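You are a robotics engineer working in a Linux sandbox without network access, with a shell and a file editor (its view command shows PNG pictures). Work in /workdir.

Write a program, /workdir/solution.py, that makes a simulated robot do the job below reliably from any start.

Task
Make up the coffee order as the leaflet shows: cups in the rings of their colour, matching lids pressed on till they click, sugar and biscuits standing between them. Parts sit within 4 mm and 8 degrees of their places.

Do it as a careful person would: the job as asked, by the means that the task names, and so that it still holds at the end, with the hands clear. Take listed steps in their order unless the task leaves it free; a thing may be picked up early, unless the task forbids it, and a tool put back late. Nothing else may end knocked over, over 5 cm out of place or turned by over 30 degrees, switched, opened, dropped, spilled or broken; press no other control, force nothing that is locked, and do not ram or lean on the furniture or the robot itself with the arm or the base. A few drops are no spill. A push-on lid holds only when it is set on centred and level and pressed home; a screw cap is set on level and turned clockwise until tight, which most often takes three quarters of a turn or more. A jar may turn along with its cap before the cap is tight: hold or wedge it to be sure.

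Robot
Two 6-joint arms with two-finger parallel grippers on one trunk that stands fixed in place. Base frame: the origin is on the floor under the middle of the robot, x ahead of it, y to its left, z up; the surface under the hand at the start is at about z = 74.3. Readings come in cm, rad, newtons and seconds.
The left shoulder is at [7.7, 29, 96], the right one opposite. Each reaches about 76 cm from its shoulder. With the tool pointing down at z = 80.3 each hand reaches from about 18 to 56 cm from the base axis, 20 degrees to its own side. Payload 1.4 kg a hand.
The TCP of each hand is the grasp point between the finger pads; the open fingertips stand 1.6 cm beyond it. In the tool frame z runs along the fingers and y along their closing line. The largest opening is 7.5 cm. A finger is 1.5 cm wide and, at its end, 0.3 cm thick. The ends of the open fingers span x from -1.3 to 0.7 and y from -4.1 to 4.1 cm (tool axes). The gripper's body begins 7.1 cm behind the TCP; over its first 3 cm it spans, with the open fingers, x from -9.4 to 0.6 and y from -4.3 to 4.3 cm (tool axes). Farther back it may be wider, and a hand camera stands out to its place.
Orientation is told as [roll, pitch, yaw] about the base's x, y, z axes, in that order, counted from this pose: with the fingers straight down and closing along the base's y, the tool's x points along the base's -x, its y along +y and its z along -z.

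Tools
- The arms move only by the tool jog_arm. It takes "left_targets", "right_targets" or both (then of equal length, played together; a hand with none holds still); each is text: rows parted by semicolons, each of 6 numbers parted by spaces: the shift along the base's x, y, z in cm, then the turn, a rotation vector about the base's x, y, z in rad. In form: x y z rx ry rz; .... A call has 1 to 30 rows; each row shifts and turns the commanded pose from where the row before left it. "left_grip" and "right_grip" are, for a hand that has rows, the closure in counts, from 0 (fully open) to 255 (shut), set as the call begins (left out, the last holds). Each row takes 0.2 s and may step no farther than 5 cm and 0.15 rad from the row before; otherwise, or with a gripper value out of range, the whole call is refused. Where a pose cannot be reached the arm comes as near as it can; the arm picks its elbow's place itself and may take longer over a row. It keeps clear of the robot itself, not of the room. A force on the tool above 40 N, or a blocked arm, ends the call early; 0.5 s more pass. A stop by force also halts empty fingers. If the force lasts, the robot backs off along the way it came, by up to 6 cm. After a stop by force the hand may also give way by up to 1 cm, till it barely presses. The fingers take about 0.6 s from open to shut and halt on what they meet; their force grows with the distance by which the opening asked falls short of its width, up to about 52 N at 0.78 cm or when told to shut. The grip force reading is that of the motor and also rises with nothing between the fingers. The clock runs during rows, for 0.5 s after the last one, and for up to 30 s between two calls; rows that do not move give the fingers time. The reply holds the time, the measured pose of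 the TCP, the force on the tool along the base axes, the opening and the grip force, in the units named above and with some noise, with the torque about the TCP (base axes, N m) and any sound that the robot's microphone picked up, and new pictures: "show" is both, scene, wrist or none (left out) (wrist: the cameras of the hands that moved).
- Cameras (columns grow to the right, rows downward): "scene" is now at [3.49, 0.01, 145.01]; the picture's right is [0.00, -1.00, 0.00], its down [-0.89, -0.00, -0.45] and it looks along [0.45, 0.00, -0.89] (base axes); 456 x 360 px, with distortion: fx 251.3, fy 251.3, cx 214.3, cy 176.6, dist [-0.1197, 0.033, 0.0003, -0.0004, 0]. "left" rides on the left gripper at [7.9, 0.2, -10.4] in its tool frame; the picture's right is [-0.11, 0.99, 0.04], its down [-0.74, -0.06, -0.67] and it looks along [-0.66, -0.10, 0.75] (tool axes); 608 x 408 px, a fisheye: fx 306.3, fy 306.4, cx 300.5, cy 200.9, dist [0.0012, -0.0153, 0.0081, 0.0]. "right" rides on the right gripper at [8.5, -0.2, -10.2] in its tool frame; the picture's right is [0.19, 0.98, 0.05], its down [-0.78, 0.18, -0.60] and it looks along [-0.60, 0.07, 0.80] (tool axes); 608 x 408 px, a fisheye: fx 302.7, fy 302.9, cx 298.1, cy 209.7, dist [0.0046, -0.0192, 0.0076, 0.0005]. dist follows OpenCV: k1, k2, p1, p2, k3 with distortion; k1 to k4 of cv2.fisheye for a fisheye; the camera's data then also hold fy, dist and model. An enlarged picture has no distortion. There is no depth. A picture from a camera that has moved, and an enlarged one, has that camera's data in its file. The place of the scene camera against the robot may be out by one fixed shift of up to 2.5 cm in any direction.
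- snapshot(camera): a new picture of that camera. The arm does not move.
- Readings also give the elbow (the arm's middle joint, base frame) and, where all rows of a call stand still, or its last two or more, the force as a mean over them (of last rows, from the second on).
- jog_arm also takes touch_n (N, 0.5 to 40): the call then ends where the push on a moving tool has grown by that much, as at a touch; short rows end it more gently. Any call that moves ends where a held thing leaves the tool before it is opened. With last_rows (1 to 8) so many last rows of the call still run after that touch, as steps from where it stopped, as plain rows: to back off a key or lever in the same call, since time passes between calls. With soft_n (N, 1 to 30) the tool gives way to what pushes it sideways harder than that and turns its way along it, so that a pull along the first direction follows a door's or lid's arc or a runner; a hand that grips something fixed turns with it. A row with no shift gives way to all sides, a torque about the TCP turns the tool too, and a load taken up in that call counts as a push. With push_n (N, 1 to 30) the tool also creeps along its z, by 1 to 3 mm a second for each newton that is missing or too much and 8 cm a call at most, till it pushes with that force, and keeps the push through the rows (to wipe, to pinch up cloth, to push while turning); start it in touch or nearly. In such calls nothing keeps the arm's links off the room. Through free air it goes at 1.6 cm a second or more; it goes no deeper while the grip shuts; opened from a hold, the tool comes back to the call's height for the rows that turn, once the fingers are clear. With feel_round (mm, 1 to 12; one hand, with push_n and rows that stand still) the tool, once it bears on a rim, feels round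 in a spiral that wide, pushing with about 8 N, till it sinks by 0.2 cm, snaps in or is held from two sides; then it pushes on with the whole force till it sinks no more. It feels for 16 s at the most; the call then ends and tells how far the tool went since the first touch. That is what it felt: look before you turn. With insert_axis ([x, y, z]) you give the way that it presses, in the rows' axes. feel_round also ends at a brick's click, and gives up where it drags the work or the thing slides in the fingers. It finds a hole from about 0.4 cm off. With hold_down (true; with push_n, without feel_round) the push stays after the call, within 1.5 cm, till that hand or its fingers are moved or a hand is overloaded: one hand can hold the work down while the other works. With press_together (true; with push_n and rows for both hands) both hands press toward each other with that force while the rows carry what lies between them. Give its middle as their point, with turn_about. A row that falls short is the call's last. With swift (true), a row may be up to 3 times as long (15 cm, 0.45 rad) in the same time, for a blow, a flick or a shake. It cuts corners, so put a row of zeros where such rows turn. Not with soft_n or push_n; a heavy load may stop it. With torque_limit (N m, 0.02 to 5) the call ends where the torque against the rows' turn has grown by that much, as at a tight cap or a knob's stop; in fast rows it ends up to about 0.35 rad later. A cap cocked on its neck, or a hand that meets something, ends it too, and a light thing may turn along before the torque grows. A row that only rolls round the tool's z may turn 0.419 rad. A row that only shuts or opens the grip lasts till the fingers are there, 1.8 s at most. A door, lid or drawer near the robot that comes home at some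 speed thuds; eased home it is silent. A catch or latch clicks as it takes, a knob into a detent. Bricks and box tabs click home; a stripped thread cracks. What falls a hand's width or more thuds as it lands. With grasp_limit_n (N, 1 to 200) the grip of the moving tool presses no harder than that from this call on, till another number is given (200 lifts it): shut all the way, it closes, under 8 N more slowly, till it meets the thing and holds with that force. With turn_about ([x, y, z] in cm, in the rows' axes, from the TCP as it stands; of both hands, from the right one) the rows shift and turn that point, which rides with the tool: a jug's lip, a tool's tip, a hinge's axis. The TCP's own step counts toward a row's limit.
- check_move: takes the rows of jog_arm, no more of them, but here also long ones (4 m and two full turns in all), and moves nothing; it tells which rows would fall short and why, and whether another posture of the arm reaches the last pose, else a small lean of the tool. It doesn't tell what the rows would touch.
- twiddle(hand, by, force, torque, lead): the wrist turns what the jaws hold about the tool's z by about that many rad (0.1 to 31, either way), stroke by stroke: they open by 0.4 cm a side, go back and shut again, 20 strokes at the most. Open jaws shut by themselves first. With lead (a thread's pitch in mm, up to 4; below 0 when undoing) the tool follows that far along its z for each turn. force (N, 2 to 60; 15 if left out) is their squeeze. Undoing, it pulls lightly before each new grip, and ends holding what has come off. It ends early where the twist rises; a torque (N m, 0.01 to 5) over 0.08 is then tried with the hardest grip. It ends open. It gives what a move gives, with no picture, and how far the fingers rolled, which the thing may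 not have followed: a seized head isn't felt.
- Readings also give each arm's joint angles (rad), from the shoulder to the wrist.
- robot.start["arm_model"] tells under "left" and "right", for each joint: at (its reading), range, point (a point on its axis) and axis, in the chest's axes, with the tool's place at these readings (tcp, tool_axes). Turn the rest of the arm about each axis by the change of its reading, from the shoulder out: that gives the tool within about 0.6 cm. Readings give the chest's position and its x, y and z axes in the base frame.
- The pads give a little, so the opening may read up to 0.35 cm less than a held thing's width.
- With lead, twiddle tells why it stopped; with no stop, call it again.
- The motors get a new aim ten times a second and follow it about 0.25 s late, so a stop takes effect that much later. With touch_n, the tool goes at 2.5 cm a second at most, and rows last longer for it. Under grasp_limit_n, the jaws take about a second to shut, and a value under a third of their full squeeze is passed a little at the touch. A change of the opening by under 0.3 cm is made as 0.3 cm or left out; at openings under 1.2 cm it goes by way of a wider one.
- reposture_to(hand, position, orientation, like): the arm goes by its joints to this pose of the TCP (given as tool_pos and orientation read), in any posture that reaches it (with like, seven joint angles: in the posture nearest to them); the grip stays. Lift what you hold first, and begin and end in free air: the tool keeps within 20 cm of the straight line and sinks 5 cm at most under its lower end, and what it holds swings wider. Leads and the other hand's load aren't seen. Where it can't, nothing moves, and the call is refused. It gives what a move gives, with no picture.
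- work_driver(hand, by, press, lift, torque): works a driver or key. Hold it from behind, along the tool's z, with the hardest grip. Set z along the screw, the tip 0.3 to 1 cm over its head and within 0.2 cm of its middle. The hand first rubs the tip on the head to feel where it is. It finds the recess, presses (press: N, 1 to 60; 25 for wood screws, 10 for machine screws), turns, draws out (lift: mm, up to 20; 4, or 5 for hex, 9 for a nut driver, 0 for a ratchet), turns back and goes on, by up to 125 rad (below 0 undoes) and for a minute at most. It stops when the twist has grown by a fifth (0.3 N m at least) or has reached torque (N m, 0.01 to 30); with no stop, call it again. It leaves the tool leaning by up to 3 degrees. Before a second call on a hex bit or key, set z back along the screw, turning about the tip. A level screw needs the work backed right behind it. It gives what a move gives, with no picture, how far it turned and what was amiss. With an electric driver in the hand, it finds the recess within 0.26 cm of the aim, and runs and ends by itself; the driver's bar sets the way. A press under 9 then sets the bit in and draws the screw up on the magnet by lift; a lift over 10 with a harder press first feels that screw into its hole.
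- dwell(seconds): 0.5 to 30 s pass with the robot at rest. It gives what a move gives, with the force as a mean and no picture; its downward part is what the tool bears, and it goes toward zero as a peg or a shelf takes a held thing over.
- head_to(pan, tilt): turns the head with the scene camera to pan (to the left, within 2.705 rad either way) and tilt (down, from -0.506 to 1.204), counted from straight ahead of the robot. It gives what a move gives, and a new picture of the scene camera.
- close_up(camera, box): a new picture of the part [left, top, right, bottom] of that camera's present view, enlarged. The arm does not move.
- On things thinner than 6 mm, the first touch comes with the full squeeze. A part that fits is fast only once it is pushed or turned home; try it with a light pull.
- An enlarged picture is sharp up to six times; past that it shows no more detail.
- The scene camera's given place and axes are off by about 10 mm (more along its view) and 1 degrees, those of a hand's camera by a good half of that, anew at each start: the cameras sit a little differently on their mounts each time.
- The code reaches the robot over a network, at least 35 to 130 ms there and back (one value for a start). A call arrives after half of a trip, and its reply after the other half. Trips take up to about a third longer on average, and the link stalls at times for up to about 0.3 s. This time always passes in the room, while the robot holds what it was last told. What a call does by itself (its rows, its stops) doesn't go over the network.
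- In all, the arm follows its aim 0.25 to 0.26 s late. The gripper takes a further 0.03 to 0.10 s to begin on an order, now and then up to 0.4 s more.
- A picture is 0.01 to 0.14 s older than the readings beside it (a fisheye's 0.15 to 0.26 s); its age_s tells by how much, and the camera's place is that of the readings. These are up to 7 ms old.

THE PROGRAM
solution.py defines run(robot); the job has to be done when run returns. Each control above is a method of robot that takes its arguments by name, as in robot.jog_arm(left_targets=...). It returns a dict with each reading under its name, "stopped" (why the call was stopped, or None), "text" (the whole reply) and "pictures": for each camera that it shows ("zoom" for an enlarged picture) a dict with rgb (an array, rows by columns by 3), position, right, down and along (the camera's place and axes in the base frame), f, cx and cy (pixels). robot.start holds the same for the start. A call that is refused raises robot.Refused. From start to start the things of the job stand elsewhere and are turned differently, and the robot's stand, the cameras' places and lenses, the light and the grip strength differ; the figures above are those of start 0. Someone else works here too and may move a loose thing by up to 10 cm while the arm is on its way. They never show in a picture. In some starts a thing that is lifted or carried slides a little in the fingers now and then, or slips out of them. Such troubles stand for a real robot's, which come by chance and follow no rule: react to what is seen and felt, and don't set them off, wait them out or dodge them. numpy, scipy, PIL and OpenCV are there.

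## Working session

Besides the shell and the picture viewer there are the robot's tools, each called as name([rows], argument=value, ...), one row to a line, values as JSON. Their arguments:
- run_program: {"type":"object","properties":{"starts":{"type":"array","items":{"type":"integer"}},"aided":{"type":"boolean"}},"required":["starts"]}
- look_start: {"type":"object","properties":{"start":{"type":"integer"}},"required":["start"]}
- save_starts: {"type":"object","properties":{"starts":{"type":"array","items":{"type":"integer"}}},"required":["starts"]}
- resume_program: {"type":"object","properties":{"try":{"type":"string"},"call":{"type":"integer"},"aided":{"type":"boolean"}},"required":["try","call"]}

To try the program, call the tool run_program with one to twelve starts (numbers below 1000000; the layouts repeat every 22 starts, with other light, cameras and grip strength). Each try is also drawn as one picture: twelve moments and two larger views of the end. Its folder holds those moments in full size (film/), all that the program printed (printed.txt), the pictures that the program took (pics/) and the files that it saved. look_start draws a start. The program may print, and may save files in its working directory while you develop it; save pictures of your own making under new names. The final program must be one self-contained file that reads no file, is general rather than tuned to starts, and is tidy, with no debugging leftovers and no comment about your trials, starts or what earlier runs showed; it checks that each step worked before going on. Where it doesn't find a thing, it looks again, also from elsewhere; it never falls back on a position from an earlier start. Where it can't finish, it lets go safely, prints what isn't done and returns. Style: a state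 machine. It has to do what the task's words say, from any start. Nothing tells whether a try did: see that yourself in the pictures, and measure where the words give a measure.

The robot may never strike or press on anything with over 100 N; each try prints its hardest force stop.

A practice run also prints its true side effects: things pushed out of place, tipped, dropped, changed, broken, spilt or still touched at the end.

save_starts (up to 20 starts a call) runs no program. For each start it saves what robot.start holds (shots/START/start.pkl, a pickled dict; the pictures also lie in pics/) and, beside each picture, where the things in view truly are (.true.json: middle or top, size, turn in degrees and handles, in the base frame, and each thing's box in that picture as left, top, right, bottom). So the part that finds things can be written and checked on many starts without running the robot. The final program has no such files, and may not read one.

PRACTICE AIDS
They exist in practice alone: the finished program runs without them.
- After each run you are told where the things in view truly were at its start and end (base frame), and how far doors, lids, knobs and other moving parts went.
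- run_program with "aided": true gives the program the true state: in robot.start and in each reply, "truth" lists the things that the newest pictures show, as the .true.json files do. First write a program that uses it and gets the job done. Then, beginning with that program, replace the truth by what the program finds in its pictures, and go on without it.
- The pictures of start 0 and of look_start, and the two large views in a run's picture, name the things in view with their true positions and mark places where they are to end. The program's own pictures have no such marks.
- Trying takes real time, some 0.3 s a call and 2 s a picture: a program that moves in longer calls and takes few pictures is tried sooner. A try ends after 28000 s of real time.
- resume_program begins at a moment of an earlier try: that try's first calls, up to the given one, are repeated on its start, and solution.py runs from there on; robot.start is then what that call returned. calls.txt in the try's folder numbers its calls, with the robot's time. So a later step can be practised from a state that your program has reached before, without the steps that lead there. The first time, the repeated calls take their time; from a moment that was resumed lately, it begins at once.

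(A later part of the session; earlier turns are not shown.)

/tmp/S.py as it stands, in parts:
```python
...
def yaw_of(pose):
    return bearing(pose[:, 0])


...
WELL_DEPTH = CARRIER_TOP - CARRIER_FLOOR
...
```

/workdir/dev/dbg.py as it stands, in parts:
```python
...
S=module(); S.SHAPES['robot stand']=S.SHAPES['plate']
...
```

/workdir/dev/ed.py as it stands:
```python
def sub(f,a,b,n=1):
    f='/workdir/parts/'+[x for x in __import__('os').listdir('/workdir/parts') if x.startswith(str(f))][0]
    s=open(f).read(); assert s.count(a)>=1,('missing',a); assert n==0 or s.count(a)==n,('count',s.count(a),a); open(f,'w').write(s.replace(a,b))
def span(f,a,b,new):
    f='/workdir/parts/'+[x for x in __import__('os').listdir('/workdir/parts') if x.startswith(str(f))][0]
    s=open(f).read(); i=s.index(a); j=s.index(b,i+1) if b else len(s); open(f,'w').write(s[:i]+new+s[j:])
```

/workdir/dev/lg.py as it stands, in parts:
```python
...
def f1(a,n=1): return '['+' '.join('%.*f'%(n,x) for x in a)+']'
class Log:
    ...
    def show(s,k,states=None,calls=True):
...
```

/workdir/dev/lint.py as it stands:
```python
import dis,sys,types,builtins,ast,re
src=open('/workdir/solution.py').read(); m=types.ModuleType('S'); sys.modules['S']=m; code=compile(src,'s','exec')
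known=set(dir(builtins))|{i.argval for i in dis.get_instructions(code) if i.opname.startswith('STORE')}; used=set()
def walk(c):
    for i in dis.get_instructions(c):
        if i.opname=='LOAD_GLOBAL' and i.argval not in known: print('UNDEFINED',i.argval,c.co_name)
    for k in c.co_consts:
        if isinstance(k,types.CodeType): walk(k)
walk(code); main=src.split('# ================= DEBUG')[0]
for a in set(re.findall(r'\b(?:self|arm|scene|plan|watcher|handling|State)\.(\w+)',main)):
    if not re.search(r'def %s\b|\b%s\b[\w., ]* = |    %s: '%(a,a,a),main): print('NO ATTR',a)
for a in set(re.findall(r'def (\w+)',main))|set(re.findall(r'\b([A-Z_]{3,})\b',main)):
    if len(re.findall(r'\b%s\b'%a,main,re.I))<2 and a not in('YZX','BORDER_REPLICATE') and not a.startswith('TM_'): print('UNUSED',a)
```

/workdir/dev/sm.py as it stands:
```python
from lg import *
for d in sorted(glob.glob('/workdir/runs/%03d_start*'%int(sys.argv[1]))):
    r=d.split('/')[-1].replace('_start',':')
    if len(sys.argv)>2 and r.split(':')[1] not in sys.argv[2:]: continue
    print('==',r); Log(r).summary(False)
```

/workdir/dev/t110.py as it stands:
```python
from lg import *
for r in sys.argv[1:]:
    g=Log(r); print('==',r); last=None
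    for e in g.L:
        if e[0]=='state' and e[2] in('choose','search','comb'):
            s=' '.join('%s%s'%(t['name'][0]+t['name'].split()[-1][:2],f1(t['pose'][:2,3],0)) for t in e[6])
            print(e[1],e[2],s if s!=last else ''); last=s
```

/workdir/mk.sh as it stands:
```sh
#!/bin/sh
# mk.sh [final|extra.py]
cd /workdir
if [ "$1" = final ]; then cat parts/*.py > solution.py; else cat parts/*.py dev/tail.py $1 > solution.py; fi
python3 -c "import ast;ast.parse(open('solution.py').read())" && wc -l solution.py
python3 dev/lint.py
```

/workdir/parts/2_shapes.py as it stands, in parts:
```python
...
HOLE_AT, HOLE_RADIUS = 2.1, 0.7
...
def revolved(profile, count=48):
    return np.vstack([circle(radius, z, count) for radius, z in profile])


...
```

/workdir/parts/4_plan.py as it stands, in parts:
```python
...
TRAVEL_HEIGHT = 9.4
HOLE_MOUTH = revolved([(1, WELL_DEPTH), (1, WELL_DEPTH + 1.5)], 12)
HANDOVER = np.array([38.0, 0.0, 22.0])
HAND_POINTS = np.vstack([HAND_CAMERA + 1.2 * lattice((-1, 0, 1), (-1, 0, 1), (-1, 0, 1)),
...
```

```bash
cd /workdir/dev && export OMP_NUM_THREADS=1 && python3 - <<'E'
from ed import *
sub(4,'''HOLE_MOUTH = revolved([(1, WELL_DEPTH), (1, WELL_DEPTH + 1.5)], 12)
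''','''HOLE_MOUTH = revolved([(HOLE_RADIUS, WELL_DEPTH), (HOLE_RADIUS, WELL_DEPTH + 1.5)], 12)
''')
E
python3 t132.py | awk '$6!=$12' ; python3 - <<'E'
from lg import *
g=Log('33:324'); g.show(8); g.show(9,calls=False)
g=Log('33:319'); g.show(6,states=['grasp','carry','measure'])
g=Log('33:317'); g.show(9,states=['grasp','carry'])
E
```

```text
032:34 #9 T1 old m1.60 hd-39 l30 hid0.39 | new m1.60 hd-51 l30 hid0.00
033:320 #9 T25 old m1.60 hd-39 l30 hid0.92 | new m1.60 hd-51 l30 hid0.00
033:320 #10 T1 old m1.48 hd21 l10 hid0.00 | new m1.90 hd-51 l20 hid0.00
#8 call 366 white lid right merit 1.4 lean 34 at [36.1 -32.9] hd -11 -> [50.4 7.7] hd 42
-- approach
367 [16.61 14.36 -11.34] {'grip': 32} -> [36.09 -32.97 14.79] F [-0 -1 1] w6.60 g0  
368 [-0.06 -0.01 -7.67]  -> [36.32 -33.00 7.18] F [0 -0 0] w6.60 g0  
     v133 white lid m0.93 n52 d[-0.07 0.32 -0.02] r[-0.0 -0.0 0.0] at [36.66 -32.71 -0.03]
370 [-0.33 0.37 -1.86]  -> [35.84 -32.68 5.24] F [0 -0 1] w6.60 g0  
     v134 white lid m0.93 n55 d[0.01 -0.01 -0.04] r[-0.0 0.0 -0.0] at [36.68 -32.73 -0.04]
372 [0.13 0.03 -0.98]  -> [35.80 -32.64 4.14] F [-1 -1 1] w6.60 g0  
     v135 white lid m0.93 n55 d[-0.00 -0.04 -0.06] r[-0.0 0.0 0.0] at [36.67 -32.77 -0.06]
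374 [0.20 -0.08 -0.45]  -> [36.14 -32.66 3.82] F [-1 0 0] w6.60 g0  
-- grasp
375 [-0.01 -0.00 -0.99]  -> [36.18 -32.64 2.87] F [-0 -1 1] w6.60 g0  
376 [-0.00 -0.00 -0.39]  -> [36.15 -32.63 2.43] F [-1 -0 -0] w6.60 g0  
377 [0.00 0.00 0.00] {'grasp_limit_n': 12, 'grip': 255} -> [36.15 -32.67 2.43] F [0 -0 2] w5.59 g13  
378 [0.28 -0.01 2.71]  -> [36.20 -32.72 4.76] F [-0 1 -2] w5.59 g13  
379 [0.06 0.03 7.69]  -> [36.26 -32.67 12.46] F [1 0 -1] w5.59 g13  
     v136 white lid m0.89 n49 d[-0.01 -0.01 -0.04] r[-0.2 0.2 -0.0] at [36.80 -32.74 9.98]
     v136 white lid m0.89 n49 d[-0.01 -0.01 -0.04] r[-0.2 0.2 -0.0] at [36.80 -32.74 9.98]
     v136 white lid m0.93 n50 d[-0.01 -0.01 -0.04] r[-0.3 0.3 0.0] at [36.79 -32.74 9.98]
     v136 white lid m0.89 n49 d[-0.01 -0.01 -0.04] r[-0.2 0.2 -0.0] at [36.80 -32.74 9.98]
-- carry
381 [14.72 40.42 0.09]  -> [42.90 -13.51 12.66] F [3 2 -0] w3.96 g0  {'stopped': 'stopped in row 14 (right hand): the held thing left the tool; the commanded pose is now the measured one'}
-- carry
382 [7.63 21.43 0.00]  -> [50.49 7.69 12.60] F [0 0 1] w0.00 g46  
-- back_off
383 [0.00 0.00 0.00] {'grip': 32} -> [50.40 7.68 12.35] F [-1 -1 -0] w6.60 g0  
384 [0.15 -0.04 2.22]  -> [50.38 7.61 13.82] F [0 -1 -1] w6.60 g0  
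-- trace
385 [-31.33 -55.03 11.04] {'grip': 0} -> [20.03 -48.08 25.53] F [-1 1 -1] w7.50 g0  
     v137 carrier m0.99 n271 d[0.00 0.00 -0.00] r[0.0 0.0 0.0] at [42.26 4.25 -0.00]
390 [17.63 30.38 -8.10]  -> [37.04 -16.93 17.65] F [-2 -0 -0] w7.50 g0  
392 [1.13 -3.99 -0.05]  -> [38.24 -20.88 17.41] F [-0 -1 -0] w7.50 g0  
393 [1.02 -4.09 0.04]  -> [39.43 -25.07 17.34] F [0 -0 -1] w7.50 g0  
395 [-19.82 -22.22 8.10] {'grip': 0} -> [19.89 -48.08 25.18] F [0 -0 1] w7.50 g0  
#9 call 398 white lid right merit 1.4 lean 34 at [42.8 -20.1] hd 13 -> [50.4 7.7] hd 42
-- approach
     v146 white lid m0.93 n52 d[0.03 0.11 -0.04] r[-0.0 0.0 0.0] at [43.50 -19.84 -0.02]
     v147 white lid m0.95 n55 d[0.02 0.00 -0.07] r[-0.0 0.0 -0.0] at [43.52 -19.84 -0.05]
     v148 white lid m0.90 n54 d[-0.01 0.01 -0.09] r[-0.0 0.0 0.0] at [43.51 -19.83 -0.07]
-- grasp
     v149 white lid m0.93 n51 d[-0.06 -0.01 0.04] r[-0.2 0.3 -0.0] at [43.38 -20.03 10.14]
     v149 white lid m0.93 n51 d[-0.06 -0.01 0.04] r[-0.2 0.3 -0.0] at [43.38 -20.03 10.14]
     v149 white lid m0.93 n51 d[-0.07 -0.02 0.04] r[-0.4 0.5 -0.0] at [43.36 -20.04 10.14]
     v149 white lid m0.91 n50 d[-0.06 -0.01 0.04] r[-0.2 0.3 -0.0] at [43.38 -20.03 10.14]
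-- carry
-- measure
     v150 white lid m0.95 n52 d[-0.04 -0.03 0.04] r[-0.4 0.1 -0.0] at [50.74 8.25 10.11]
     v150 white lid m0.95 n52 d[-0.04 -0.03 0.04] r[-0.4 0.1 -0.0] at [50.74 8.25 10.11]
     v150 white lid m1.00 n55 d[-0.06 -0.05 0.05] r[-0.6 0.2 0.0] at [50.72 8.23 10.12]
     v150 white lid m0.95 n52 d[-0.00 0.00 0.00] r[-0.1 0.0 -0.0] at [50.73 8.24 10.11]
-- aim
     v151 carrier m1.00 n69 d[0.14 -0.04 0.00] r[-0.2 0.1 -0.2] at [42.40 4.21 0.00]
     v152 carrier m0.99 n74 d[-0.17 0.19 -0.00] r[-0.1 0.1 0.1] at [42.23 4.40 0.00]
     v153 carrier m1.00 n76 d[-0.01 0.00 -0.02] r[-0.2 0.0 0.0] at [42.22 4.41 -0.02]
     v154 carrier m0.97 n76 d[0.18 -0.19 0.03] r[-0.2 0.1 -0.1] at [42.39 4.22 0.02]
-- insert
-- release
-- check
     v155 carrier m1.00 n59 d[0.31 0.13 0.04] r[-0.2 0.1 -0.0] at [42.57 4.37 0.04]
#6 call 279 black lid left merit 2.0 lean 20 at [37.5 33.4] hd 12 -> [46.9 1.9] hd -31
-- grasp
288 [0.00 -0.00 -1.00]  -> [37.50 33.40 2.67] F [-0 0 1] w6.36 g0  
289 [0.00 -0.00 -0.18]  -> [37.54 33.39 2.47] F [1 -0 0] w6.36 g0  
290 [0.00 0.00 0.00] {'grasp_limit_n': 12, 'grip': 255} -> [37.61 33.45 2.52] F [-1 -2 2] w5.36 g6  {'stopped': 'stopped in row 1 (left hand): the held thing left the tool; the commanded pose is now the measured one'}
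291 [0.00 0.00 0.00] {'grasp_limit_n': 12, 'grip': 255} -> [37.61 33.42 2.53] F [0 0 -0] w5.32 g14  
292 [0.10 0.02 2.59]  -> [37.59 33.42 4.76] F [-0 -1 -1] w5.32 g14  
293 [-0.03 0.00 7.13]  -> [37.68 33.43 11.92] F [0 0 -1] w5.32 g8  
     v109 black lid m1.00 n50 d[-0.03 0.01 -0.06] r[-0.0 0.4 0.0] at [37.87 33.48 9.33]
     v109 black lid m1.00 n50 d[-0.03 0.01 -0.06] r[-0.0 0.4 0.0] at [37.87 33.48 9.33]
     v109 black lid m0.98 n50 d[-0.05 0.00 -0.05] r[-0.1 0.8 0.0] at [37.84 33.48 9.34]
     v109 black lid m1.00 n50 d[-0.03 0.01 -0.06] r[-0.0 0.4 0.0] at [37.86 33.48 9.33]
-- carry
295 [9.13 -31.33 -0.07]  -> [47.00 1.92 12.12] F [-2 1 -0] w5.32 g8  
-- measure
     v110 black lid m1.00 n50 d[-0.01 0.02 -0.07] r[0.3 0.2 -0.0] at [47.15 1.84 9.54]
     v110 black lid m1.00 n50 d[-0.01 0.02 -0.07] r[0.3 0.2 -0.0] at [47.15 1.84 9.54]
     v110 black lid m0.98 n50 d[-0.03 0.03 -0.06] r[0.6 0.5 0.0] at [47.13 1.85 9.55]
     v110 black lid m0.98 n50 d[-0.00 0.00 -0.00] r[0.2 0.1 0.0] at [47.14 1.84 9.55]
#9 call 418 sugar stick left merit 2.0 lean 20 at [51.9 26.5] hd -9 -> [35.5 2.8] hd -40
-- grasp
427 [-0.00 -0.03 -1.01]  -> [52.97 26.51 9.14] F [1 0 0] w2.67 g0  
428 [-0.00 -0.03 -1.01]  -> [52.94 26.52 8.09] F [-2 0 1] w2.67 g0  
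429 [-0.00 -0.02 -0.85]  -> [52.98 26.47 7.25] F [0 -1 0] w2.67 g0  
430 [0.00 0.00 0.00] {'grasp_limit_n': 1, 'grip': 234} -> [52.78 26.42 6.89] F [-0 -0 0] w1.08 g1  
431 [0.14 0.01 3.01]  -> [52.84 26.50 9.39] F [0 0 1] w0.69 g3  {'stopped': 'stopped in row 13 (left hand): the held thing left the tool; the commanded pose is now the measured one'}
432 [0.04 0.10 6.91]  -> [52.76 26.48 15.70] F [-0 1 -1] w0.69 g3  
     v154 held stick m1.00 n43 d[-0.22 0.37 -0.10] r[3.0 -1.1 0.0] at [52.57 26.82 8.96]
     v154 held stick m1.00 n43 d[-0.22 0.37 -0.10] r[3.0 -1.1 0.0] at [52.57 26.82 8.96]
     v154 held stick m1.00 n43 d[0.09 0.32 -0.49] r[3.3 0.2 0.1] at [52.88 26.77 8.56]
     v154 held stick m0.88 n38 d[-0.02 0.30 0.10] r[2.5 -2.0 0.0] at [52.76 26.76 9.16]
     v154 held stick m1.00 n43 d[0.00 0.00 -0.00] r[0.1 -0.2 0.0] at [52.57 26.83 8.96]
     v154 held stick m1.00 n43 d[0.19 -0.05 0.18] r[-0.1 -1.3 -0.0] at [52.76 26.80 8.73]
     v154 held stick m0.53 n23 d[0.01 -0.00 -0.00] r[-0.1 -0.3 0.0] at [52.59 26.86 8.16]
     v154 held stick m0.44 n19 d[0.01 -0.01 -0.00] r[-0.3 -0.2 -0.0] at [52.59 26.87 7.76]
     v154 held stick m0.35 n15 d[0.02 -0.02 -0.00] r[-0.4 -0.0 0.0] at [52.60 26.88 7.36]
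-- carry
434 [-18.61 -25.77 0.46]  -> [35.62 2.83 16.37] F [-0 1 -2] w0.69 g2  
```

```bash
cd /workdir && ./mk.sh && awk 'length>100' parts/*.py
```

```text
2289 solution.py
NO ATTR mean
UNUSED ZYZ
UNUSED MORPH_CLOSE
UNUSED INTER_LINEAR
UNUSED MORPH_OPEN
```

run_program(starts=[326,327,328,329,440,441,442,443,444,445,446,452])

```text
start 326: the program ran to its end; ended at 1003 s after 703 calls; force stops 0; side effects: none; picture: runs/034_start326/film.png
truly, at the start (base frame, cm): cup carrier middle [33.0, 3.0, 76.0], turned 79.0 degrees; black piccolo cup middle [32.7, 22.4, 77.5], turned -85.0 degrees; black piccolo cup middle [52.5, 11.3, 77.5], turned -80.0 degrees; white piccolo cup middle [24.6, -16.8, 77.5], turned -107.0 degrees; white piccolo cup middle [33.8, -18.5, 77.5], turned -103.0 degrees; wrapped biscuit middle [43.7, 19.4, 78.6], turned 77.0 degrees; sugar stick middle [45.0, 25.1, 78.7]; wrapped biscuit middle [54.7, -24.5, 78.6], turned 95.0 degrees; sugar stick middle [55.2, -30.3, 78.7]; black piccolo lid middle [34.5, 37.3, 75.3], turned -87.0 degrees; black piccolo lid middle [50.3, 37.6, 75.3], turned -63.0 degrees; white piccolo lid middle [27.3, -32.3, 75.3], turned -8.0 degrees; white piccolo lid middle [39.0, -30.9, 75.3], turned -65.0 degrees; sugar caddy middle [44.3, 22.0, 75.8], turned -103.0 degrees; sugar caddy middle [55.0, -27.2, 75.8], turned -85.0 degrees; leaflet middle [69.0, 1.4, 88.6], turned -91.0 degrees
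truly, at the end (base frame, cm): cup carrier middle [33.2, 3.1, 76.0], turned 79.0 degrees; black piccolo cup middle [36.1, -5.1, 77.9], turned -120.0 degrees; black piccolo cup middle [27.4, -3.6, 77.9], turned -124.0 degrees; white piccolo cup middle [39.1, 9.8, 77.9], turned -36.0 degrees; white piccolo cup middle [30.2, 11.3, 77.9], turned -74.0 degrees; wrapped biscuit middle [39.2, 1.8, 78.4], turned 78.0 degrees; sugar stick middle [35.2, 2.7, 78.5]; wrapped biscuit middle [27.3, 4.3, 78.4], turned 80.0 degrees; sugar stick middle [31.2, 3.4, 78.5]; black piccolo lid middle [27.4, -3.6, 81.2], turned -155.0 degrees; black piccolo lid middle [36.1, -5.1, 81.2], turned -125.0 degrees; white piccolo lid middle [39.1, 9.8, 81.2], turned 106.0 degrees; white piccolo lid middle [30.2, 11.3, 81.2], turned -2.0 degrees; sugar caddy middle [44.3, 22.0, 75.8], turned -103.0 degrees
The order is made up.
calls 703 views 292 real 1757 cpu 98

start 327: the program ran to its end; ended at 1211 s after 855 calls; force stops 0; side effects: none; picture: runs/034_start327/film.png
truly, at the start (base frame, cm): cup carrier middle [42.6, 8.4, 75.5], turned 97.0 degrees; black piccolo cup middle [31.5, 32.6, 77.0], turned -56.0 degrees; black piccolo cup middle [42.3, 30.8, 77.0], turned -151.0 degrees; white piccolo cup middle [29.0, -12.0, 77.0], turned -130.0 degrees; white piccolo cup middle [48.4, -10.1, 77.0], turned -76.0 degrees; wrapped biscuit middle [57.9, 37.1, 78.0], turned 75.0 degrees; sugar stick middle [59.4, 42.5, 78.1]; wrapped biscuit middle [55.9, -17.9, 78.0], turned 112.0 degrees; sugar stick middle [57.9, -23.2, 78.1]; black piccolo lid middle [28.7, 42.2, 74.8], turned -121.0 degrees; black piccolo lid middle [46.8, 40.4, 74.8], turned -71.0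 degrees; white piccolo lid middle [32.8, -27.6, 74.8], turned -14.0 degrees; white piccolo lid middle [48.7, -24.0, 74.8], turned 77.0 degrees; sugar caddy middle [58.6, 39.7, 75.3], turned -105.0 degrees; sugar caddy middle [56.8, -20.4, 75.3], turned -68.0 degrees; leaflet middle [70.6, 9.2, 87.1], turned -86.0 degrees
truly, at the end (base frame, cm): cup carrier middle [43.1, 8.4, 75.5], turned 97.0 degrees; black piccolo cup middle [39.8, 0.5, 77.4], turned -57.0 degrees; black piccolo cup middle [48.3, 1.7, 77.4], turned 172.0 degrees; white piccolo cup middle [38.0, 15.0, 77.4], turned -100.0 degrees; white piccolo cup middle [46.5, 16.3, 77.4], turned -54.0 degrees; wrapped biscuit middle [37.3, 7.6, 77.8], turned 97.0 degrees; sugar stick middle [45.1, 8.6, 78.0]; wrapped biscuit middle [48.9, 9.3, 77.8], turned 98.0 degrees; sugar stick middle [41.2, 8.2, 77.9]; black piccolo lid middle [39.8, 0.5, 80.5], turned 131.0 degrees; black piccolo lid middle [48.3, 1.7, 80.5], turned -124.0 degrees; white piccolo lid middle [46.5, 16.3, 80.5], turned -9.0 degrees; white piccolo lid middle [38.0, 15.0, 80.5], turned -147.0 degrees
The order is made up.
calls 855 views 367 real 2213 cpu 137

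start 328: the program ran to its end; ended at 969 s after 691 calls; force stops 0; side effects: none; picture: runs/034_start328/film.png
truly, at the start (base frame, cm): cup carrier middle [41.5, 3.2, 75.0], turned 78.0 degrees; black piccolo cup middle [37.5, 24.8, 76.5], turned -136.0 degrees; black piccolo cup middle [46.9, 22.0, 76.5], turned -79.0 degrees; white piccolo cup middle [37.4, -18.8, 76.5], turned -101.0 degrees; white piccolo cup middle [50.5, -17.2, 76.5], turned 75.0 degrees; wrapped biscuit middle [58.2, 29.1, 77.6], turned 65.0 degrees; sugar stick middle [60.6, 34.4, 77.7]; wrapped biscuit middle [71.3, -17.9, 77.6], turned -102.0 degrees; sugar stick middle [70.0, -23.5, 77.7]; black piccolo lid middle [34.5, 39.1, 74.3], turned -62.0 degrees; black piccolo lid middle [46.7, 35.3, 74.3], turned 32.0 degrees; white piccolo lid middle [35.8, -29.7, 74.3], turned 25.0 degrees; white piccolo lid middle [48.1, -32.6, 74.3], turned 38.0 degrees; sugar caddy middle [59.3, 31.6, 74.8], turned -115.0 degrees; leaflet middle [73.4, 9.7, 86.7], turned -92.0 degrees
truly, at the end (base frame, cm): cup carrier middle [41.7, 3.2, 75.0], turned 78.0 degrees; black piccolo cup middle [35.8, -3.4, 76.9], turned -178.0 degrees; black piccolo cup middle [44.6, -5.1, 76.9], turned -106.0 degrees; white piccolo cup middle [39.1, 11.6, 76.9], turned -71.0 degrees; white piccolo cup middle [47.7, 9.6, 76.9], turned 97.0 degrees; wrapped biscuit middle [47.7, 1.9, 77.4], turned 78.0 degrees; sugar stick middle [39.7, 3.6, 77.5]; wrapped biscuit middle [35.9, 4.5, 77.4], turned -102.0 degrees; sugar stick middle [43.7, 2.8, 77.5]; black piccolo lid middle [44.6, -5.1, 80.2], turned -127.0 degrees; black piccolo lid middle [35.8, -3.4, 80.2], turned -27.0 degrees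; white piccolo lid middle [47.7, 9.6, 80.2], turned 71.0 degrees; white piccolo lid middle [39.1, 11.6, 80.2], turned 96.0 degrees
The order is made up.
calls 691 views 294 real 1756 cpu 102

start 329: the program ran to its end; ended at 989 s after 737 calls; force stops 0; side effects: none; picture: runs/034_start329/film.png
truly, at the start (base frame, cm): cup carrier middle [44.1, 11.4, 74.7], turned -6.0 degrees; black piccolo cup middle [29.5, 29.7, 76.4], turned -116.0 degrees; black piccolo cup middle [41.2, 26.6, 76.4], turned -97.0 degrees; white piccolo cup middle [35.1, -13.6, 76.4], turned -75.0 degrees; white piccolo cup middle [46.6, -14.6, 76.4], turned -83.0 degrees; wrapped biscuit middle [64.8, 29.4, 77.5], turned -87.0 degrees; sugar stick middle [64.8, 35.6, 77.7]; wrapped biscuit middle [57.5, -17.2, 77.5], turned -88.0 degrees; sugar stick middle [57.5, -23.6, 77.7]; black piccolo lid middle [34.4, 38.4, 73.9], turned -116.0 degrees; black piccolo lid middle [51.0, 29.7, 73.9], turned -29.0 degrees; white piccolo lid middle [29.1, -26.4, 73.9], turned 17.0 degrees; white piccolo lid middle [45.0, -24.2, 73.9], turned 90.0 degrees; sugar caddy middle [57.5, -20.2, 74.4], turned -90.0 degrees; sugar caddy middle [64.8, 32.4, 74.4], turned -90.0 degrees; leaflet middle [71.0, 0.6, 86.5], turned -90.0 degrees
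truly, at the end (base frame, cm): cup carrier middle [44.5, 11.3, 74.7], turned -6.0 degrees; black piccolo cup middle [35.7, 7.3, 76.8], turned -111.0 degrees; black piccolo cup middle [36.7, 17.1, 76.8], turned -120.0 degrees; white piccolo cup middle [53.4, 15.2, 76.8], turned -36.0 degrees; white piccolo cup middle [52.2, 5.6, 76.8], turned -60.0 degrees; wrapped biscuit middle [45.2, 17.8, 77.3], turned 173.0 degrees; sugar stick middle [44.8, 13.5, 77.5]; wrapped biscuit middle [43.7, 4.8, 77.3], turned -6.0 degrees; sugar stick middle [44.3, 9.1, 77.5]; black piccolo lid middle [36.7, 17.1, 80.4], turned -149.0 degrees; black piccolo lid middle [35.7, 7.3, 80.4], turned -58.0 degrees; white piccolo lid middle [53.4, 15.2, 80.4], turned 64.0 degrees; white piccolo lid middle [52.2, 5.6, 80.4], turned 124.0 degrees
The order is made up.
calls 737 views 316 real 1818 cpu 103

start 440: the program ran to its end; ended at 977 s after 691 calls; force stops 0; side effects: none; picture: runs/034_start440/film.png
truly, at the start (base frame, cm): cup carrier middle [36.4, -2.5, 75.8], turned -16.0 degrees; black piccolo cup middle [26.2, 21.5, 77.4], turned -111.0 degrees; black piccolo cup middle [38.2, 18.6, 77.4], turned -131.0 degrees; white piccolo cup middle [30.1, -21.4, 77.4], turned -76.0 degrees; white piccolo cup middle [40.7, -23.2, 77.4], turned -111.0 degrees; wrapped biscuit middle [55.5, 23.0, 78.6], turned 103.0 degrees; sugar stick middle [54.1, 29.0, 78.7]; wrapped biscuit middle [54.0, -27.8, 78.6], turned 73.0 degrees; sugar stick middle [53.1, -33.9, 78.7]; black piccolo lid middle [34.5, 34.2, 75.1], turned -78.0 degrees; black piccolo lid middle [45.3, 30.6, 75.1], turned -50.0 degrees; white piccolo lid middle [25.1, -34.5, 75.1], turned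 -20.0 degrees; white piccolo lid middle [36.5, -37.2, 75.1], turned 7.0 degrees; sugar caddy middle [54.8, 25.8, 75.6], turned -77.0 degrees; sugar caddy middle [53.6, -30.7, 75.6], turned -99.0 degrees; leaflet middle [67.3, -2.8, 87.7], turned -99.0 degrees
truly, at the end (base frame, cm): cup carrier middle [36.7, -2.5, 75.8], turned -15.0 degrees; black piccolo cup middle [27.8, -4.9, 77.9], turned -111.0 degrees; black piccolo cup middle [30.2, 4.1, 77.9], turned -175.0 degrees; white piccolo cup middle [45.7, 0.0, 77.9], turned -85.0 degrees; white piccolo cup middle [43.4, -9.1, 77.9], turned -86.0 degrees; wrapped biscuit middle [35.0, -8.5, 78.4], turned -15.0 degrees; sugar stick middle [36.1, -4.6, 78.5]; wrapped biscuit middle [38.4, 3.7, 78.4], turned 165.0 degrees; sugar stick middle [37.3, -0.4, 78.5]; black piccolo lid middle [27.8, -4.9, 81.3], turned -156.0 degrees; black piccolo lid middle [30.2, 4.1, 81.3], turned -105.0 degrees; white piccolo lid middle [45.7, 0.0, 81.3], turned 110.0 degrees; white piccolo lid middle [43.4, -9.1, 81.3], turned 55.0 degrees; sugar caddy middle [53.5, -30.7, 75.6], turned -99.0 degrees
The order is made up.
calls 691 views 288 real 1760 cpu 97

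start 441: the program ran to its end; ended at 974 s after 711 calls; force stops 0; side effects: none; picture: runs/034_start441/film.png
truly, at the start (base frame, cm): cup carrier middle [46.8, 9.0, 74.6], turned -96.0 degrees; black piccolo cup middle [32.0, 23.4, 76.1], turned -79.0 degrees; black piccolo cup middle [46.7, 28.8, 76.1], turned -94.0 degrees; white piccolo cup middle [32.3, -15.5, 76.1], turned -87.0 degrees; white piccolo cup middle [39.5, -18.3, 76.1], turned -111.0 degrees; wrapped biscuit middle [60.5, 31.5, 77.1], turned 132.0 degrees; sugar stick middle [56.6, 35.7, 77.2]; wrapped biscuit middle [61.7, -10.7, 77.1], turned 96.0 degrees; sugar stick middle [62.3, -16.3, 77.2]; black piccolo lid middle [32.7, 36.3, 73.9], turned -48.0 degrees; black piccolo lid middle [46.5, 38.5, 73.9], turned -71.0 degrees; white piccolo lid middle [40.4, -27.8, 73.9], turned -25.0 degrees; white piccolo lid middle [50.1, -28.4, 73.9], turned 67.0 degrees; sugar caddy middle [62.0, -13.3, 74.4], turned -84.0 degrees; sugar caddy middle [58.7, 33.4, 74.4], turned -48.0 degrees
truly, at the end (base frame, cm): cup carrier middle [47.2, 9.1, 74.6], turned -96.0 degrees; black piccolo cup middle [52.4, 15.9, 76.4], turned -54.0 degrees; black piccolo cup middle [43.8, 16.8, 76.4], turned -114.0 degrees; white piccolo cup middle [50.9, 1.3, 76.4], turned -65.0 degrees; white piccolo cup middle [42.3, 2.3, 76.4], turned -94.0 degrees; wrapped biscuit middle [53.2, 8.5, 76.9], turned 84.0 degrees; sugar stick middle [49.2, 9.0, 77.0]; wrapped biscuit middle [41.4, 9.7, 76.9], turned 83.0 degrees; sugar stick middle [45.3, 9.3, 77.0]; black piccolo lid middle [43.8, 16.8, 79.7], turned -105.0 degrees; black piccolo lid middle [52.4, 15.9, 79.7], turned -101.0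 degrees; white piccolo lid middle [42.3, 2.3, 79.7], turned 11.0 degrees; white piccolo lid middle [50.9, 1.3, 79.7], turned 110.0 degrees
The order is made up.
calls 711 views 299 real 1760 cpu 105

start 442: the program ran to its end; ended at 1144 s after 932 calls; force stops 0; side effects: none; picture: runs/034_start442/film.png
truly, at the start (base frame, cm): cup carrier middle [41.7, 6.3, 74.6], turned 90.0 degrees; black piccolo cup middle [30.7, 27.8, 76.1], turned 67.0 degrees; black piccolo cup middle [45.8, 25.5, 76.1], turned -69.0 degrees; white piccolo cup middle [40.6, -13.7, 76.1], turned -80.0 degrees; white piccolo cup middle [49.0, -13.6, 76.1], turned -92.0 degrees; wrapped biscuit middle [58.5, 28.5, 77.1], turned 115.0 degrees; sugar stick middle [56.2, 33.6, 77.2]; wrapped biscuit middle [63.5, -13.1, 77.1], turned 88.0 degrees; sugar stick middle [63.3, -18.7, 77.2]; black piccolo lid middle [33.1, 39.9, 74.0], turned -65.0 degrees; black piccolo lid middle [51.1, 45.0, 74.0], turned -62.0 degrees; white piccolo lid middle [40.9, -24.9, 74.0], turned -52.0 degrees; white piccolo lid middle [55.6, -27.4, 74.0], turned 100.0 degrees
truly, at the end (base frame, cm): cup carrier middle [42.0, 6.3, 74.6], turned 90.0 degrees; black piccolo cup middle [46.4, -1.1, 76.5], turned 64.0 degrees; black piccolo cup middle [37.8, -1.0, 76.5], turned -101.0 degrees; white piccolo cup middle [46.4, 13.5, 76.5], turned -35.0 degrees; white piccolo cup middle [37.9, 13.5, 76.5], turned -61.0 degrees; wrapped biscuit middle [36.3, 6.3, 76.9], turned 91.0 degrees; sugar stick middle [43.9, 6.3, 77.0]; wrapped biscuit middle [47.7, 6.3, 76.9], turned 90.0 degrees; sugar stick middle [40.1, 6.3, 77.0]; black piccolo lid middle [46.4, -1.1, 79.6], turned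 -130.0 degrees; black piccolo lid middle [37.8, -1.0, 79.6], turned -125.0 degrees; white piccolo lid middle [37.9, 13.5, 79.6], turned -8.0 degrees; white piccolo lid middle [46.4, 13.5, 79.6], turned 139.0 degrees
The order is made up.
calls 932 views 445 real 2318 cpu 122

start 443: the program ran to its end; ended at 1164 s after 891 calls; force stops 0; side effects: none; picture: runs/034_start443/film.png
truly, at the start (base frame, cm): cup carrier middle [42.6, 0.1, 75.3], turned -175.0 degrees; black piccolo cup middle [36.1, 23.3, 76.8], turned -85.0 degrees; black piccolo cup middle [59.6, 15.6, 76.8], turned -60.0 degrees; white piccolo cup middle [31.6, -16.5, 76.8], turned -106.0 degrees; white piccolo cup middle [43.8, -19.2, 76.8], turned -37.0 degrees; wrapped biscuit middle [64.9, 26.1, 77.9], turned 86.0 degrees; sugar stick middle [65.1, 31.8, 78.0]; wrapped biscuit middle [66.2, -17.5, 77.9], turned 66.0 degrees; sugar stick middle [63.8, -22.7, 78.0]; black piccolo lid middle [41.4, 37.2, 74.6], turned 138.0 degrees; black piccolo lid middle [50.1, 27.3, 74.6], turned -92.0 degrees; white piccolo lid middle [39.4, -34.4, 74.6], turned -22.0 degrees; white piccolo lid middle [56.0, -32.3, 74.6], turned 60.0 degrees; sugar caddy middle [65.0, 28.8, 75.1], turned -92.0 degrees
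truly, at the end (base frame, cm): cup carrier middle [42.8, 0.3, 75.3], turned -176.0 degrees; black piccolo cup middle [50.6, -3.6, 77.2], turned -121.0 degrees; black piccolo cup middle [50.1, 5.2, 77.2], turned -137.0 degrees; white piccolo cup middle [35.3, 4.2, 77.2], turned -92.0 degrees; white piccolo cup middle [35.8, -4.5, 77.2], turned -2.0 degrees; wrapped biscuit middle [43.3, -5.7, 77.7], turned 3.0 degrees; sugar stick middle [43.0, -1.8, 77.8]; wrapped biscuit middle [66.2, -17.5, 77.9], turned 66.0 degrees; sugar stick middle [42.7, 2.3, 77.8]; black piccolo lid middle [50.6, -3.6, 80.5], turned 82.0 degrees; black piccolo lid middle [50.1, 5.2, 80.5], turned -155.0 degrees; white piccolo lid middle [35.3, 4.2, 80.5], turned 33.0 degrees; white piccolo lid middle [35.8, -4.5, 80.5], turned 108.0 degrees
Not done: biscuit
calls 891 views 423 real 2266 cpu 175

start 444: the program ran to its end; ended at 951 s after 735 calls; force stops 0; side effects: none; picture: runs/034_start444/film.png
truly, at the start (base frame, cm): cup carrier middle [33.3, 2.5, 75.9], turned -115.0 degrees; black piccolo cup middle [31.3, 21.9, 77.5], turned -101.0 degrees; black piccolo cup middle [39.0, 22.6, 77.5], turned -105.0 degrees; white piccolo cup middle [24.7, -18.9, 77.5], turned 180.0 degrees; white piccolo cup middle [49.6, -16.5, 77.5], turned -111.0 degrees; wrapped biscuit middle [52.6, 22.5, 78.6], turned 108.0 degrees; sugar stick middle [50.6, 28.1, 78.7]; wrapped biscuit middle [52.8, -26.4, 78.6], turned 111.0 degrees; sugar stick middle [54.8, -31.9, 78.7]; black piccolo lid middle [31.3, 34.6, 75.2], turned -51.0 degrees; black piccolo lid middle [42.8, 34.0, 75.2], turned -155.0 degrees; white piccolo lid middle [23.8, -35.2, 75.2], turned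 24.0 degrees; white piccolo lid middle [38.3, -27.7, 75.2], turned -6.0 degrees; sugar caddy middle [51.7, 25.1, 75.7], turned -70.0 degrees; sugar caddy middle [53.8, -29.0, 75.7], turned -69.0 degrees; leaflet middle [66.1, -1.1, 86.8], turned -88.0 degrees
truly, at the end (base frame, cm): cup carrier middle [33.6, 2.4, 75.9], turned -116.0 degrees; black piccolo cup middle [32.9, 11.3, 77.9], turned -97.0 degrees; black piccolo cup middle [41.2, 7.4, 77.9], turned -120.0 degrees; white piccolo cup middle [26.2, -2.6, 77.9], turned -149.0 degrees; white piccolo cup middle [34.4, -6.6, 77.9], turned -84.0 degrees; wrapped biscuit middle [39.3, -0.3, 78.4], turned 64.0 degrees; sugar stick middle [35.5, 1.5, 78.5]; wrapped biscuit middle [28.0, 5.2, 78.4], turned 63.0 degrees; sugar stick middle [31.8, 3.3, 78.5]; black piccolo lid middle [32.9, 11.3, 81.3], turned -119.0 degrees; black piccolo lid middle [41.2, 7.4, 81.3], turned 172.0 degrees; white piccolo lid middle [26.2, -2.6, 81.3], turned 132.0 degrees; white piccolo lid middle [34.4, -6.6, 81.3], turned 26.0 degrees
The order is made up.
calls 735 views 313 real 1801 cpu 98

start 445: the program ran to its end; ended at 1062 s after 723 calls; force stops 0; side effects: none; picture: runs/034_start445/film.png
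truly, at the start (base frame, cm): cup carrier middle [46.0, 8.2, 75.1], turned 92.0 degrees; black piccolo cup middle [28.5, 25.2, 76.6], turned -66.0 degrees; black piccolo cup middle [36.9, 26.6, 76.6], turned -77.0 degrees; white piccolo cup middle [40.6, -18.8, 76.6], turned -69.0 degrees; white piccolo cup middle [50.0, -12.4, 76.6], turned -80.0 degrees; wrapped biscuit middle [61.6, 31.4, 77.7], turned 80.0 degrees; sugar stick middle [62.6, 37.1, 77.8]; wrapped biscuit middle [59.8, -23.6, 77.7], turned 107.0 degrees; sugar stick middle [61.4, -29.1, 77.8]; black piccolo lid middle [31.6, 39.0, 74.4], turned -94.0 degrees; black piccolo lid middle [48.5, 27.6, 74.4], turned -22.0 degrees; white piccolo lid middle [35.7, -28.1, 74.4], turned 22.0 degrees; white piccolo lid middle [51.4, -27.0, 74.4], turned 50.0 degrees; sugar caddy middle [62.1, 34.1, 74.9], turned -100.0 degrees; sugar caddy middle [60.5, -26.2, 74.9], turned -73.0 degrees; leaflet middle [75.4, 7.0, 86.2], turned -92.0 degrees
truly, at the end (base frame, cm): cup carrier middle [46.8, 8.6, 75.1], turned 92.0 degrees; black piccolo cup middle [51.5, 1.4, 77.0], turned -103.0 degrees; black piccolo cup middle [42.8, 0.9, 77.0], turned -116.0 degrees; white piccolo cup middle [42.3, 15.9, 77.0], turned -50.0 degrees; white piccolo cup middle [51.1, 16.1, 77.0], turned -50.0 degrees; wrapped biscuit middle [52.6, 8.7, 77.5], turned 92.0 degrees; sugar stick middle [48.8, 8.7, 77.6]; wrapped biscuit middle [40.9, 8.4, 77.5], turned 92.0 degrees; sugar stick middle [44.9, 8.6, 77.6]; black piccolo lid middle [51.5, 1.4, 80.2], turned -166.0 degrees; black piccolo lid middle [42.8, 0.9, 80.2], turned -55.0 degrees; white piccolo lid middle [42.3, 15.9, 80.2], turned 79.0 degrees; white piccolo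 lid middle [51.1, 16.1, 80.2], turned 92.0 degrees
The order is made up.
calls 723 views 307 real 1876 cpu 109

start 446: the program ran to its end; ended at 968 s after 717 calls; force stops 0; side effects: none; picture: runs/034_start446/film.png
truly, at the start (base frame, cm): cup carrier middle [49.8, -3.7, 74.7], turned -97.0 degrees; black piccolo cup middle [42.2, 21.2, 76.2], turned -87.0 degrees; black piccolo cup middle [52.1, 15.0, 76.2], turned -85.0 degrees; white piccolo cup middle [29.6, -19.4, 76.2], turned -100.0 degrees; white piccolo cup middle [46.8, -23.7, 76.2], turned 148.0 degrees; wrapped biscuit middle [62.6, 19.8, 77.3], turned 110.0 degrees; sugar stick middle [61.1, 25.3, 77.4]; wrapped biscuit middle [55.3, -30.6, 77.3], turned 98.0 degrees; sugar stick middle [56.1, -36.2, 77.4]; black piccolo lid middle [34.2, 27.5, 74.1], turned -53.0 degrees; black piccolo lid middle [53.1, 26.7, 74.1], turned -155.0 degrees; white piccolo lid middle [32.8, -30.2, 74.1], turned -38.0 degrees; white piccolo lid middle [45.0, -37.1, 74.1], turned 50.0 degrees; sugar caddy middle [55.7, -33.3, 74.5], turned -82.0 degrees
truly, at the end (base frame, cm): cup carrier middle [50.2, -3.8, 74.7], turned -97.0 degrees; black piccolo cup middle [55.6, 2.9, 76.6], turned -103.0 degrees; black piccolo cup middle [46.8, 4.0, 76.6], turned -110.0 degrees; white piccolo cup middle [45.0, -10.5, 76.6], turned -119.0 degrees; white piccolo cup middle [53.7, -11.8, 76.6], turned 160.0 degrees; wrapped biscuit middle [44.4, -3.1, 77.1], turned 83.0 degrees; sugar stick middle [52.3, -4.1, 77.2]; wrapped biscuit middle [56.0, -4.5, 77.1], turned 83.0 degrees; sugar stick middle [48.2, -3.5, 77.2]; black piccolo lid middle [46.8, 4.0, 79.8], turned -87.0 degrees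; black piccolo lid middle [55.6, 2.9, 79.8], turned -179.0 degrees; white piccolo lid middle [45.0, -10.5, 79.8], turned -29.0 degrees; white piccolo lid middle [53.7, -11.8, 79.8], turned 76.0 degrees
The order is made up.
calls 717 views 305 real 1790 cpu 102

start 452: the program ran to its end; ended at 1153 s after 920 calls; force stops 1, the hardest at 40 N; side effects: none; picture: runs/034_start452/film.png
truly, at the start (base frame, cm): cup carrier middle [40.5, 2.5, 76.0], turned 57.0 degrees; black piccolo cup middle [30.6, 23.6, 77.5], turned -98.0 degrees; black piccolo cup middle [45.7, 20.4, 77.5], turned -109.0 degrees; white piccolo cup middle [36.3, -20.7, 77.5], turned -114.0 degrees; white piccolo cup middle [46.9, -24.1, 77.5], turned -80.0 degrees; wrapped biscuit middle [61.5, 25.6, 78.6], turned 83.0 degrees; sugar stick middle [62.2, 31.5, 78.8]; wrapped biscuit middle [58.0, -25.8, 78.6], turned 83.0 degrees; sugar stick middle [57.2, -31.7, 78.8]; black piccolo lid middle [35.7, 35.4, 75.3], turned -106.0 degrees; black piccolo lid middle [51.7, 31.6, 75.3], turned -46.0 degrees; white piccolo lid middle [29.1, -33.9, 75.3], turned 36.0 degrees; white piccolo lid middle [47.9, -36.8, 75.3], turned 47.0 degrees; sugar caddy middle [57.6, -28.5, 75.8], turned -97.0 degrees
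truly, at the end (base frame, cm): cup carrier middle [41.0, 2.6, 76.0], turned 58.0 degrees; black piccolo cup middle [40.8, -6.4, 77.9], turned -105.0 degrees; black piccolo cup middle [33.1, -1.6, 77.9], turned -146.0 degrees; white piccolo cup middle [49.1, 6.8, 77.9], turned -74.0 degrees; white piccolo cup middle [41.4, 11.7, 77.9], turned -50.0 degrees; wrapped biscuit middle [35.9, 5.9, 78.4], turned 57.0 degrees; sugar stick middle [42.7, 1.5, 78.6]; wrapped biscuit middle [46.1, -0.6, 78.4], turned 58.0 degrees; sugar stick middle [39.2, 3.9, 78.5]; black piccolo lid middle [40.8, -6.4, 81.3], turned -164.0 degrees; black piccolo lid middle [33.1, -1.6, 81.3], turned -100.0 degrees; white piccolo lid middle [49.1, 6.8, 81.3], turned 139.0 degrees; white piccolo lid middle [41.4, 11.7, 81.3], turned 104.0 degrees
The order is made up.
calls 920 views 438 real 2298 cpu 112
```

```bash
cd /workdir/dev && export OMP_NUM_THREADS=1 && cp -r ../parts ../parts_run34 && python3 sm.py 34 | grep -v '^==.*zzz' | cut -c1-200 && python3 t110.py 34:443 | tail -9 | cut -c1-250
```

```text
== 034:326
#3 c182 black cup l m1.8 t0 l20>20 aB  
== 034:327
#4 c216 white lid r m1.8 t0 l25>25 agcBt [(230, '12 (right hand): the held thing left the tool')]  <m0.95 t180 [40 -7 75] TNoneNone>
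#5 c246 white lid r m1.2 t180 l6>84 agcmH  
#6 c264 white lid l m1.2 t90 l93>6 agcmAIR  
#10 c442 white lid r m1.4 t0 l34>34 agcmAAAIRC  
#11 c505 sugar stick r m2.0 t0 l20>20 agcmATmATmATIRC  
== 034:328
#8 c388 sugar stick l m1.8 t0 l25>25 agcmATIRC [(400, '5 (left hand): the held thing left the tool; ')] 
#11 c613 biscuit r m0.6 t0 l54>54 agcmAAAIRC  
== 034:329
#8 c417 sugar stick r m1.6 t0 l30>30 agcmATmATIRC  
== 034:440
== 034:441
#5 c260 white lid r m1.8 t0 l25>25 aB  
== 034:442
#0 c44 white cup l m1.8 t0 l25>25 aB  
#6 c281 white lid r m1.6 t0 l30>30 agcmAAAIRC  
#9 c442 sugar stick l m2.0 t0 l20>20 agcmATmATmATIRC  
#10 c602 sugar stick r m1.4 t0 l34>34 agcmATmATmATmATIRC  
== 034:443
#0 c42 black cup l m2.0 t0 l20>20 agPcBt [(56, '9 (left hand): the held thing left the tool; ')]  <m0.90 t0 [35 22 77] TNoneNone>
#9 c444 sugar stick l m1.4 t0 l34>34 agcmATmATmATIRC  
#10 c601 sugar stick r m1.3 t0 l38>38 agcmATmATmATIRC  
#11 c771 biscuit l m1.4 t0 l34>34 agcmAAAIRCsoso  
== 034:444
#9 c495 sugar stick r m2.0 t0 l20>20 agcmATmATIRC  
== 034:445
#3 c179 black cup l m1.6 t0 l20>20 aB  
#11 c583 biscuit r m1.6 t0 l30>30 agcmAAAAIRC  
== 034:446
#11 c629 biscuit r m1.4 t0 l34>34 agcmAAAAIRC  
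== 034:452
#5 c272 white lid r m1.6 t0 l30>30 agcmAAIRC [(284, '1 (right hand): the force on the tool passed ')] 
#8 c430 sugar stick r m2.0 t0 l20>20 agcmATmATmATmATmATmATIRC  
866 choose 
866 comb 
866 choose 
869 choose 
869 search 
887 choose 
887 comb 
887 choose 
890 choose 
```

```bash
cd /workdir/dev && export OMP_NUM_THREADS=1 && ls -d ../parts_run34 && cat t110.py && cat > t133.py <<'E'
from lg import *
g=Log('34:443')
for i,e in enumerate(g.L):
    if e[0]=='state' and e[2]=='choose':
        print(e[1],' '.join('%s%s y%.0f m%.2f'%(t['name'],f1(t['pose'][:2,3]),np.degrees(S.yaw_of(t['pose'])),t['match']) for t in e[6] if t['name'] in('biscuit','caddy')))
E
python3 t133.py | tail -14 | cut -c1-220
```

```text
../parts_run34
from lg import *
for r in sys.argv[1:]:
    g=Log(r); print('==',r); last=None
    for e in g.L:
        if e[0]=='state' and e[2] in('choose','search','comb'):
            s=' '.join('%s%s'%(t['name'][0]+t['name'].split()[-1][:2],f1(t['pose'][:2,3],0)) for t in e[6])
            print(e[1],e[2],s if s!=last else ''); last=s
264 caddy[65.5 -19.7] y66 m0.78 caddy[64.9 28.9] y88 m0.82 biscuit[66.4 -17.2] y160 m0.97 biscuit[64.8 26.2] y88 m0.78
316 caddy[65.4 -19.7] y65 m0.82 caddy[64.9 28.9] y88 m0.80 biscuit[66.4 -17.2] y160 m0.97 biscuit[64.8 26.2] y88 m0.78
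359 caddy[65.4 -19.7] y66 m0.82 caddy[64.9 28.9] y88 m0.78 biscuit[66.4 -17.2] y161 m0.96 biscuit[64.8 26.2] y88 m0.78
401 caddy[65.4 -19.7] y66 m0.83 caddy[64.9 28.9] y88 m0.79 biscuit[66.4 -17.2] y160 m0.96 biscuit[64.8 26.2] y88 m0.77
444 caddy[65.4 -19.7] y65 m0.83 caddy[64.9 28.9] y88 m0.82 biscuit[66.4 -17.2] y160 m0.96 biscuit[64.8 26.2] y88 m0.78
601 caddy[64.9 28.9] y88 m0.85 caddy[65.5 -19.7] y66 m0.78 biscuit[66.4 -17.2] y161 m0.96 biscuit[64.8 26.2] y88 m0.77
771 caddy[65.4 -19.7] y65 m0.89 caddy[64.9 28.9] y88 m0.86 biscuit[66.4 -17.2] y160 m0.97 biscuit[64.8 26.2] y88 m0.78
848 caddy[65.4 -19.7] y65 m0.80 caddy[70.2 -17.6] y160 m0.43 biscuit[66.4 -17.2] y160 m0.96
866 caddy[65.4 -19.7] y65 m0.80 caddy[70.2 -17.6] y160 m0.43 biscuit[66.4 -17.2] y160 m0.96
866 caddy[65.4 -19.7] y65 m0.80 caddy[70.2 -17.6] y160 m0.43 biscuit[66.4 -17.2] y160 m0.96
869 caddy[65.4 -19.7] y65 m0.87 caddy[70.2 -17.6] y160 m0.46 biscuit[66.4 -17.2] y160 m0.96
887 caddy[65.4 -19.7] y65 m0.87 caddy[70.2 -17.6] y160 m0.46 biscuit[66.4 -17.2] y160 m0.96
887 caddy[65.4 -19.7] y65 m0.87 caddy[70.2 -17.6] y160 m0.46 biscuit[66.4 -17.2] y160 m0.96
890 caddy[65.4 -19.7] y65 m0.87 caddy[70.1 -17.6] y160 m0.48 biscuit[66.4 -17.2] y160 m0.97
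```

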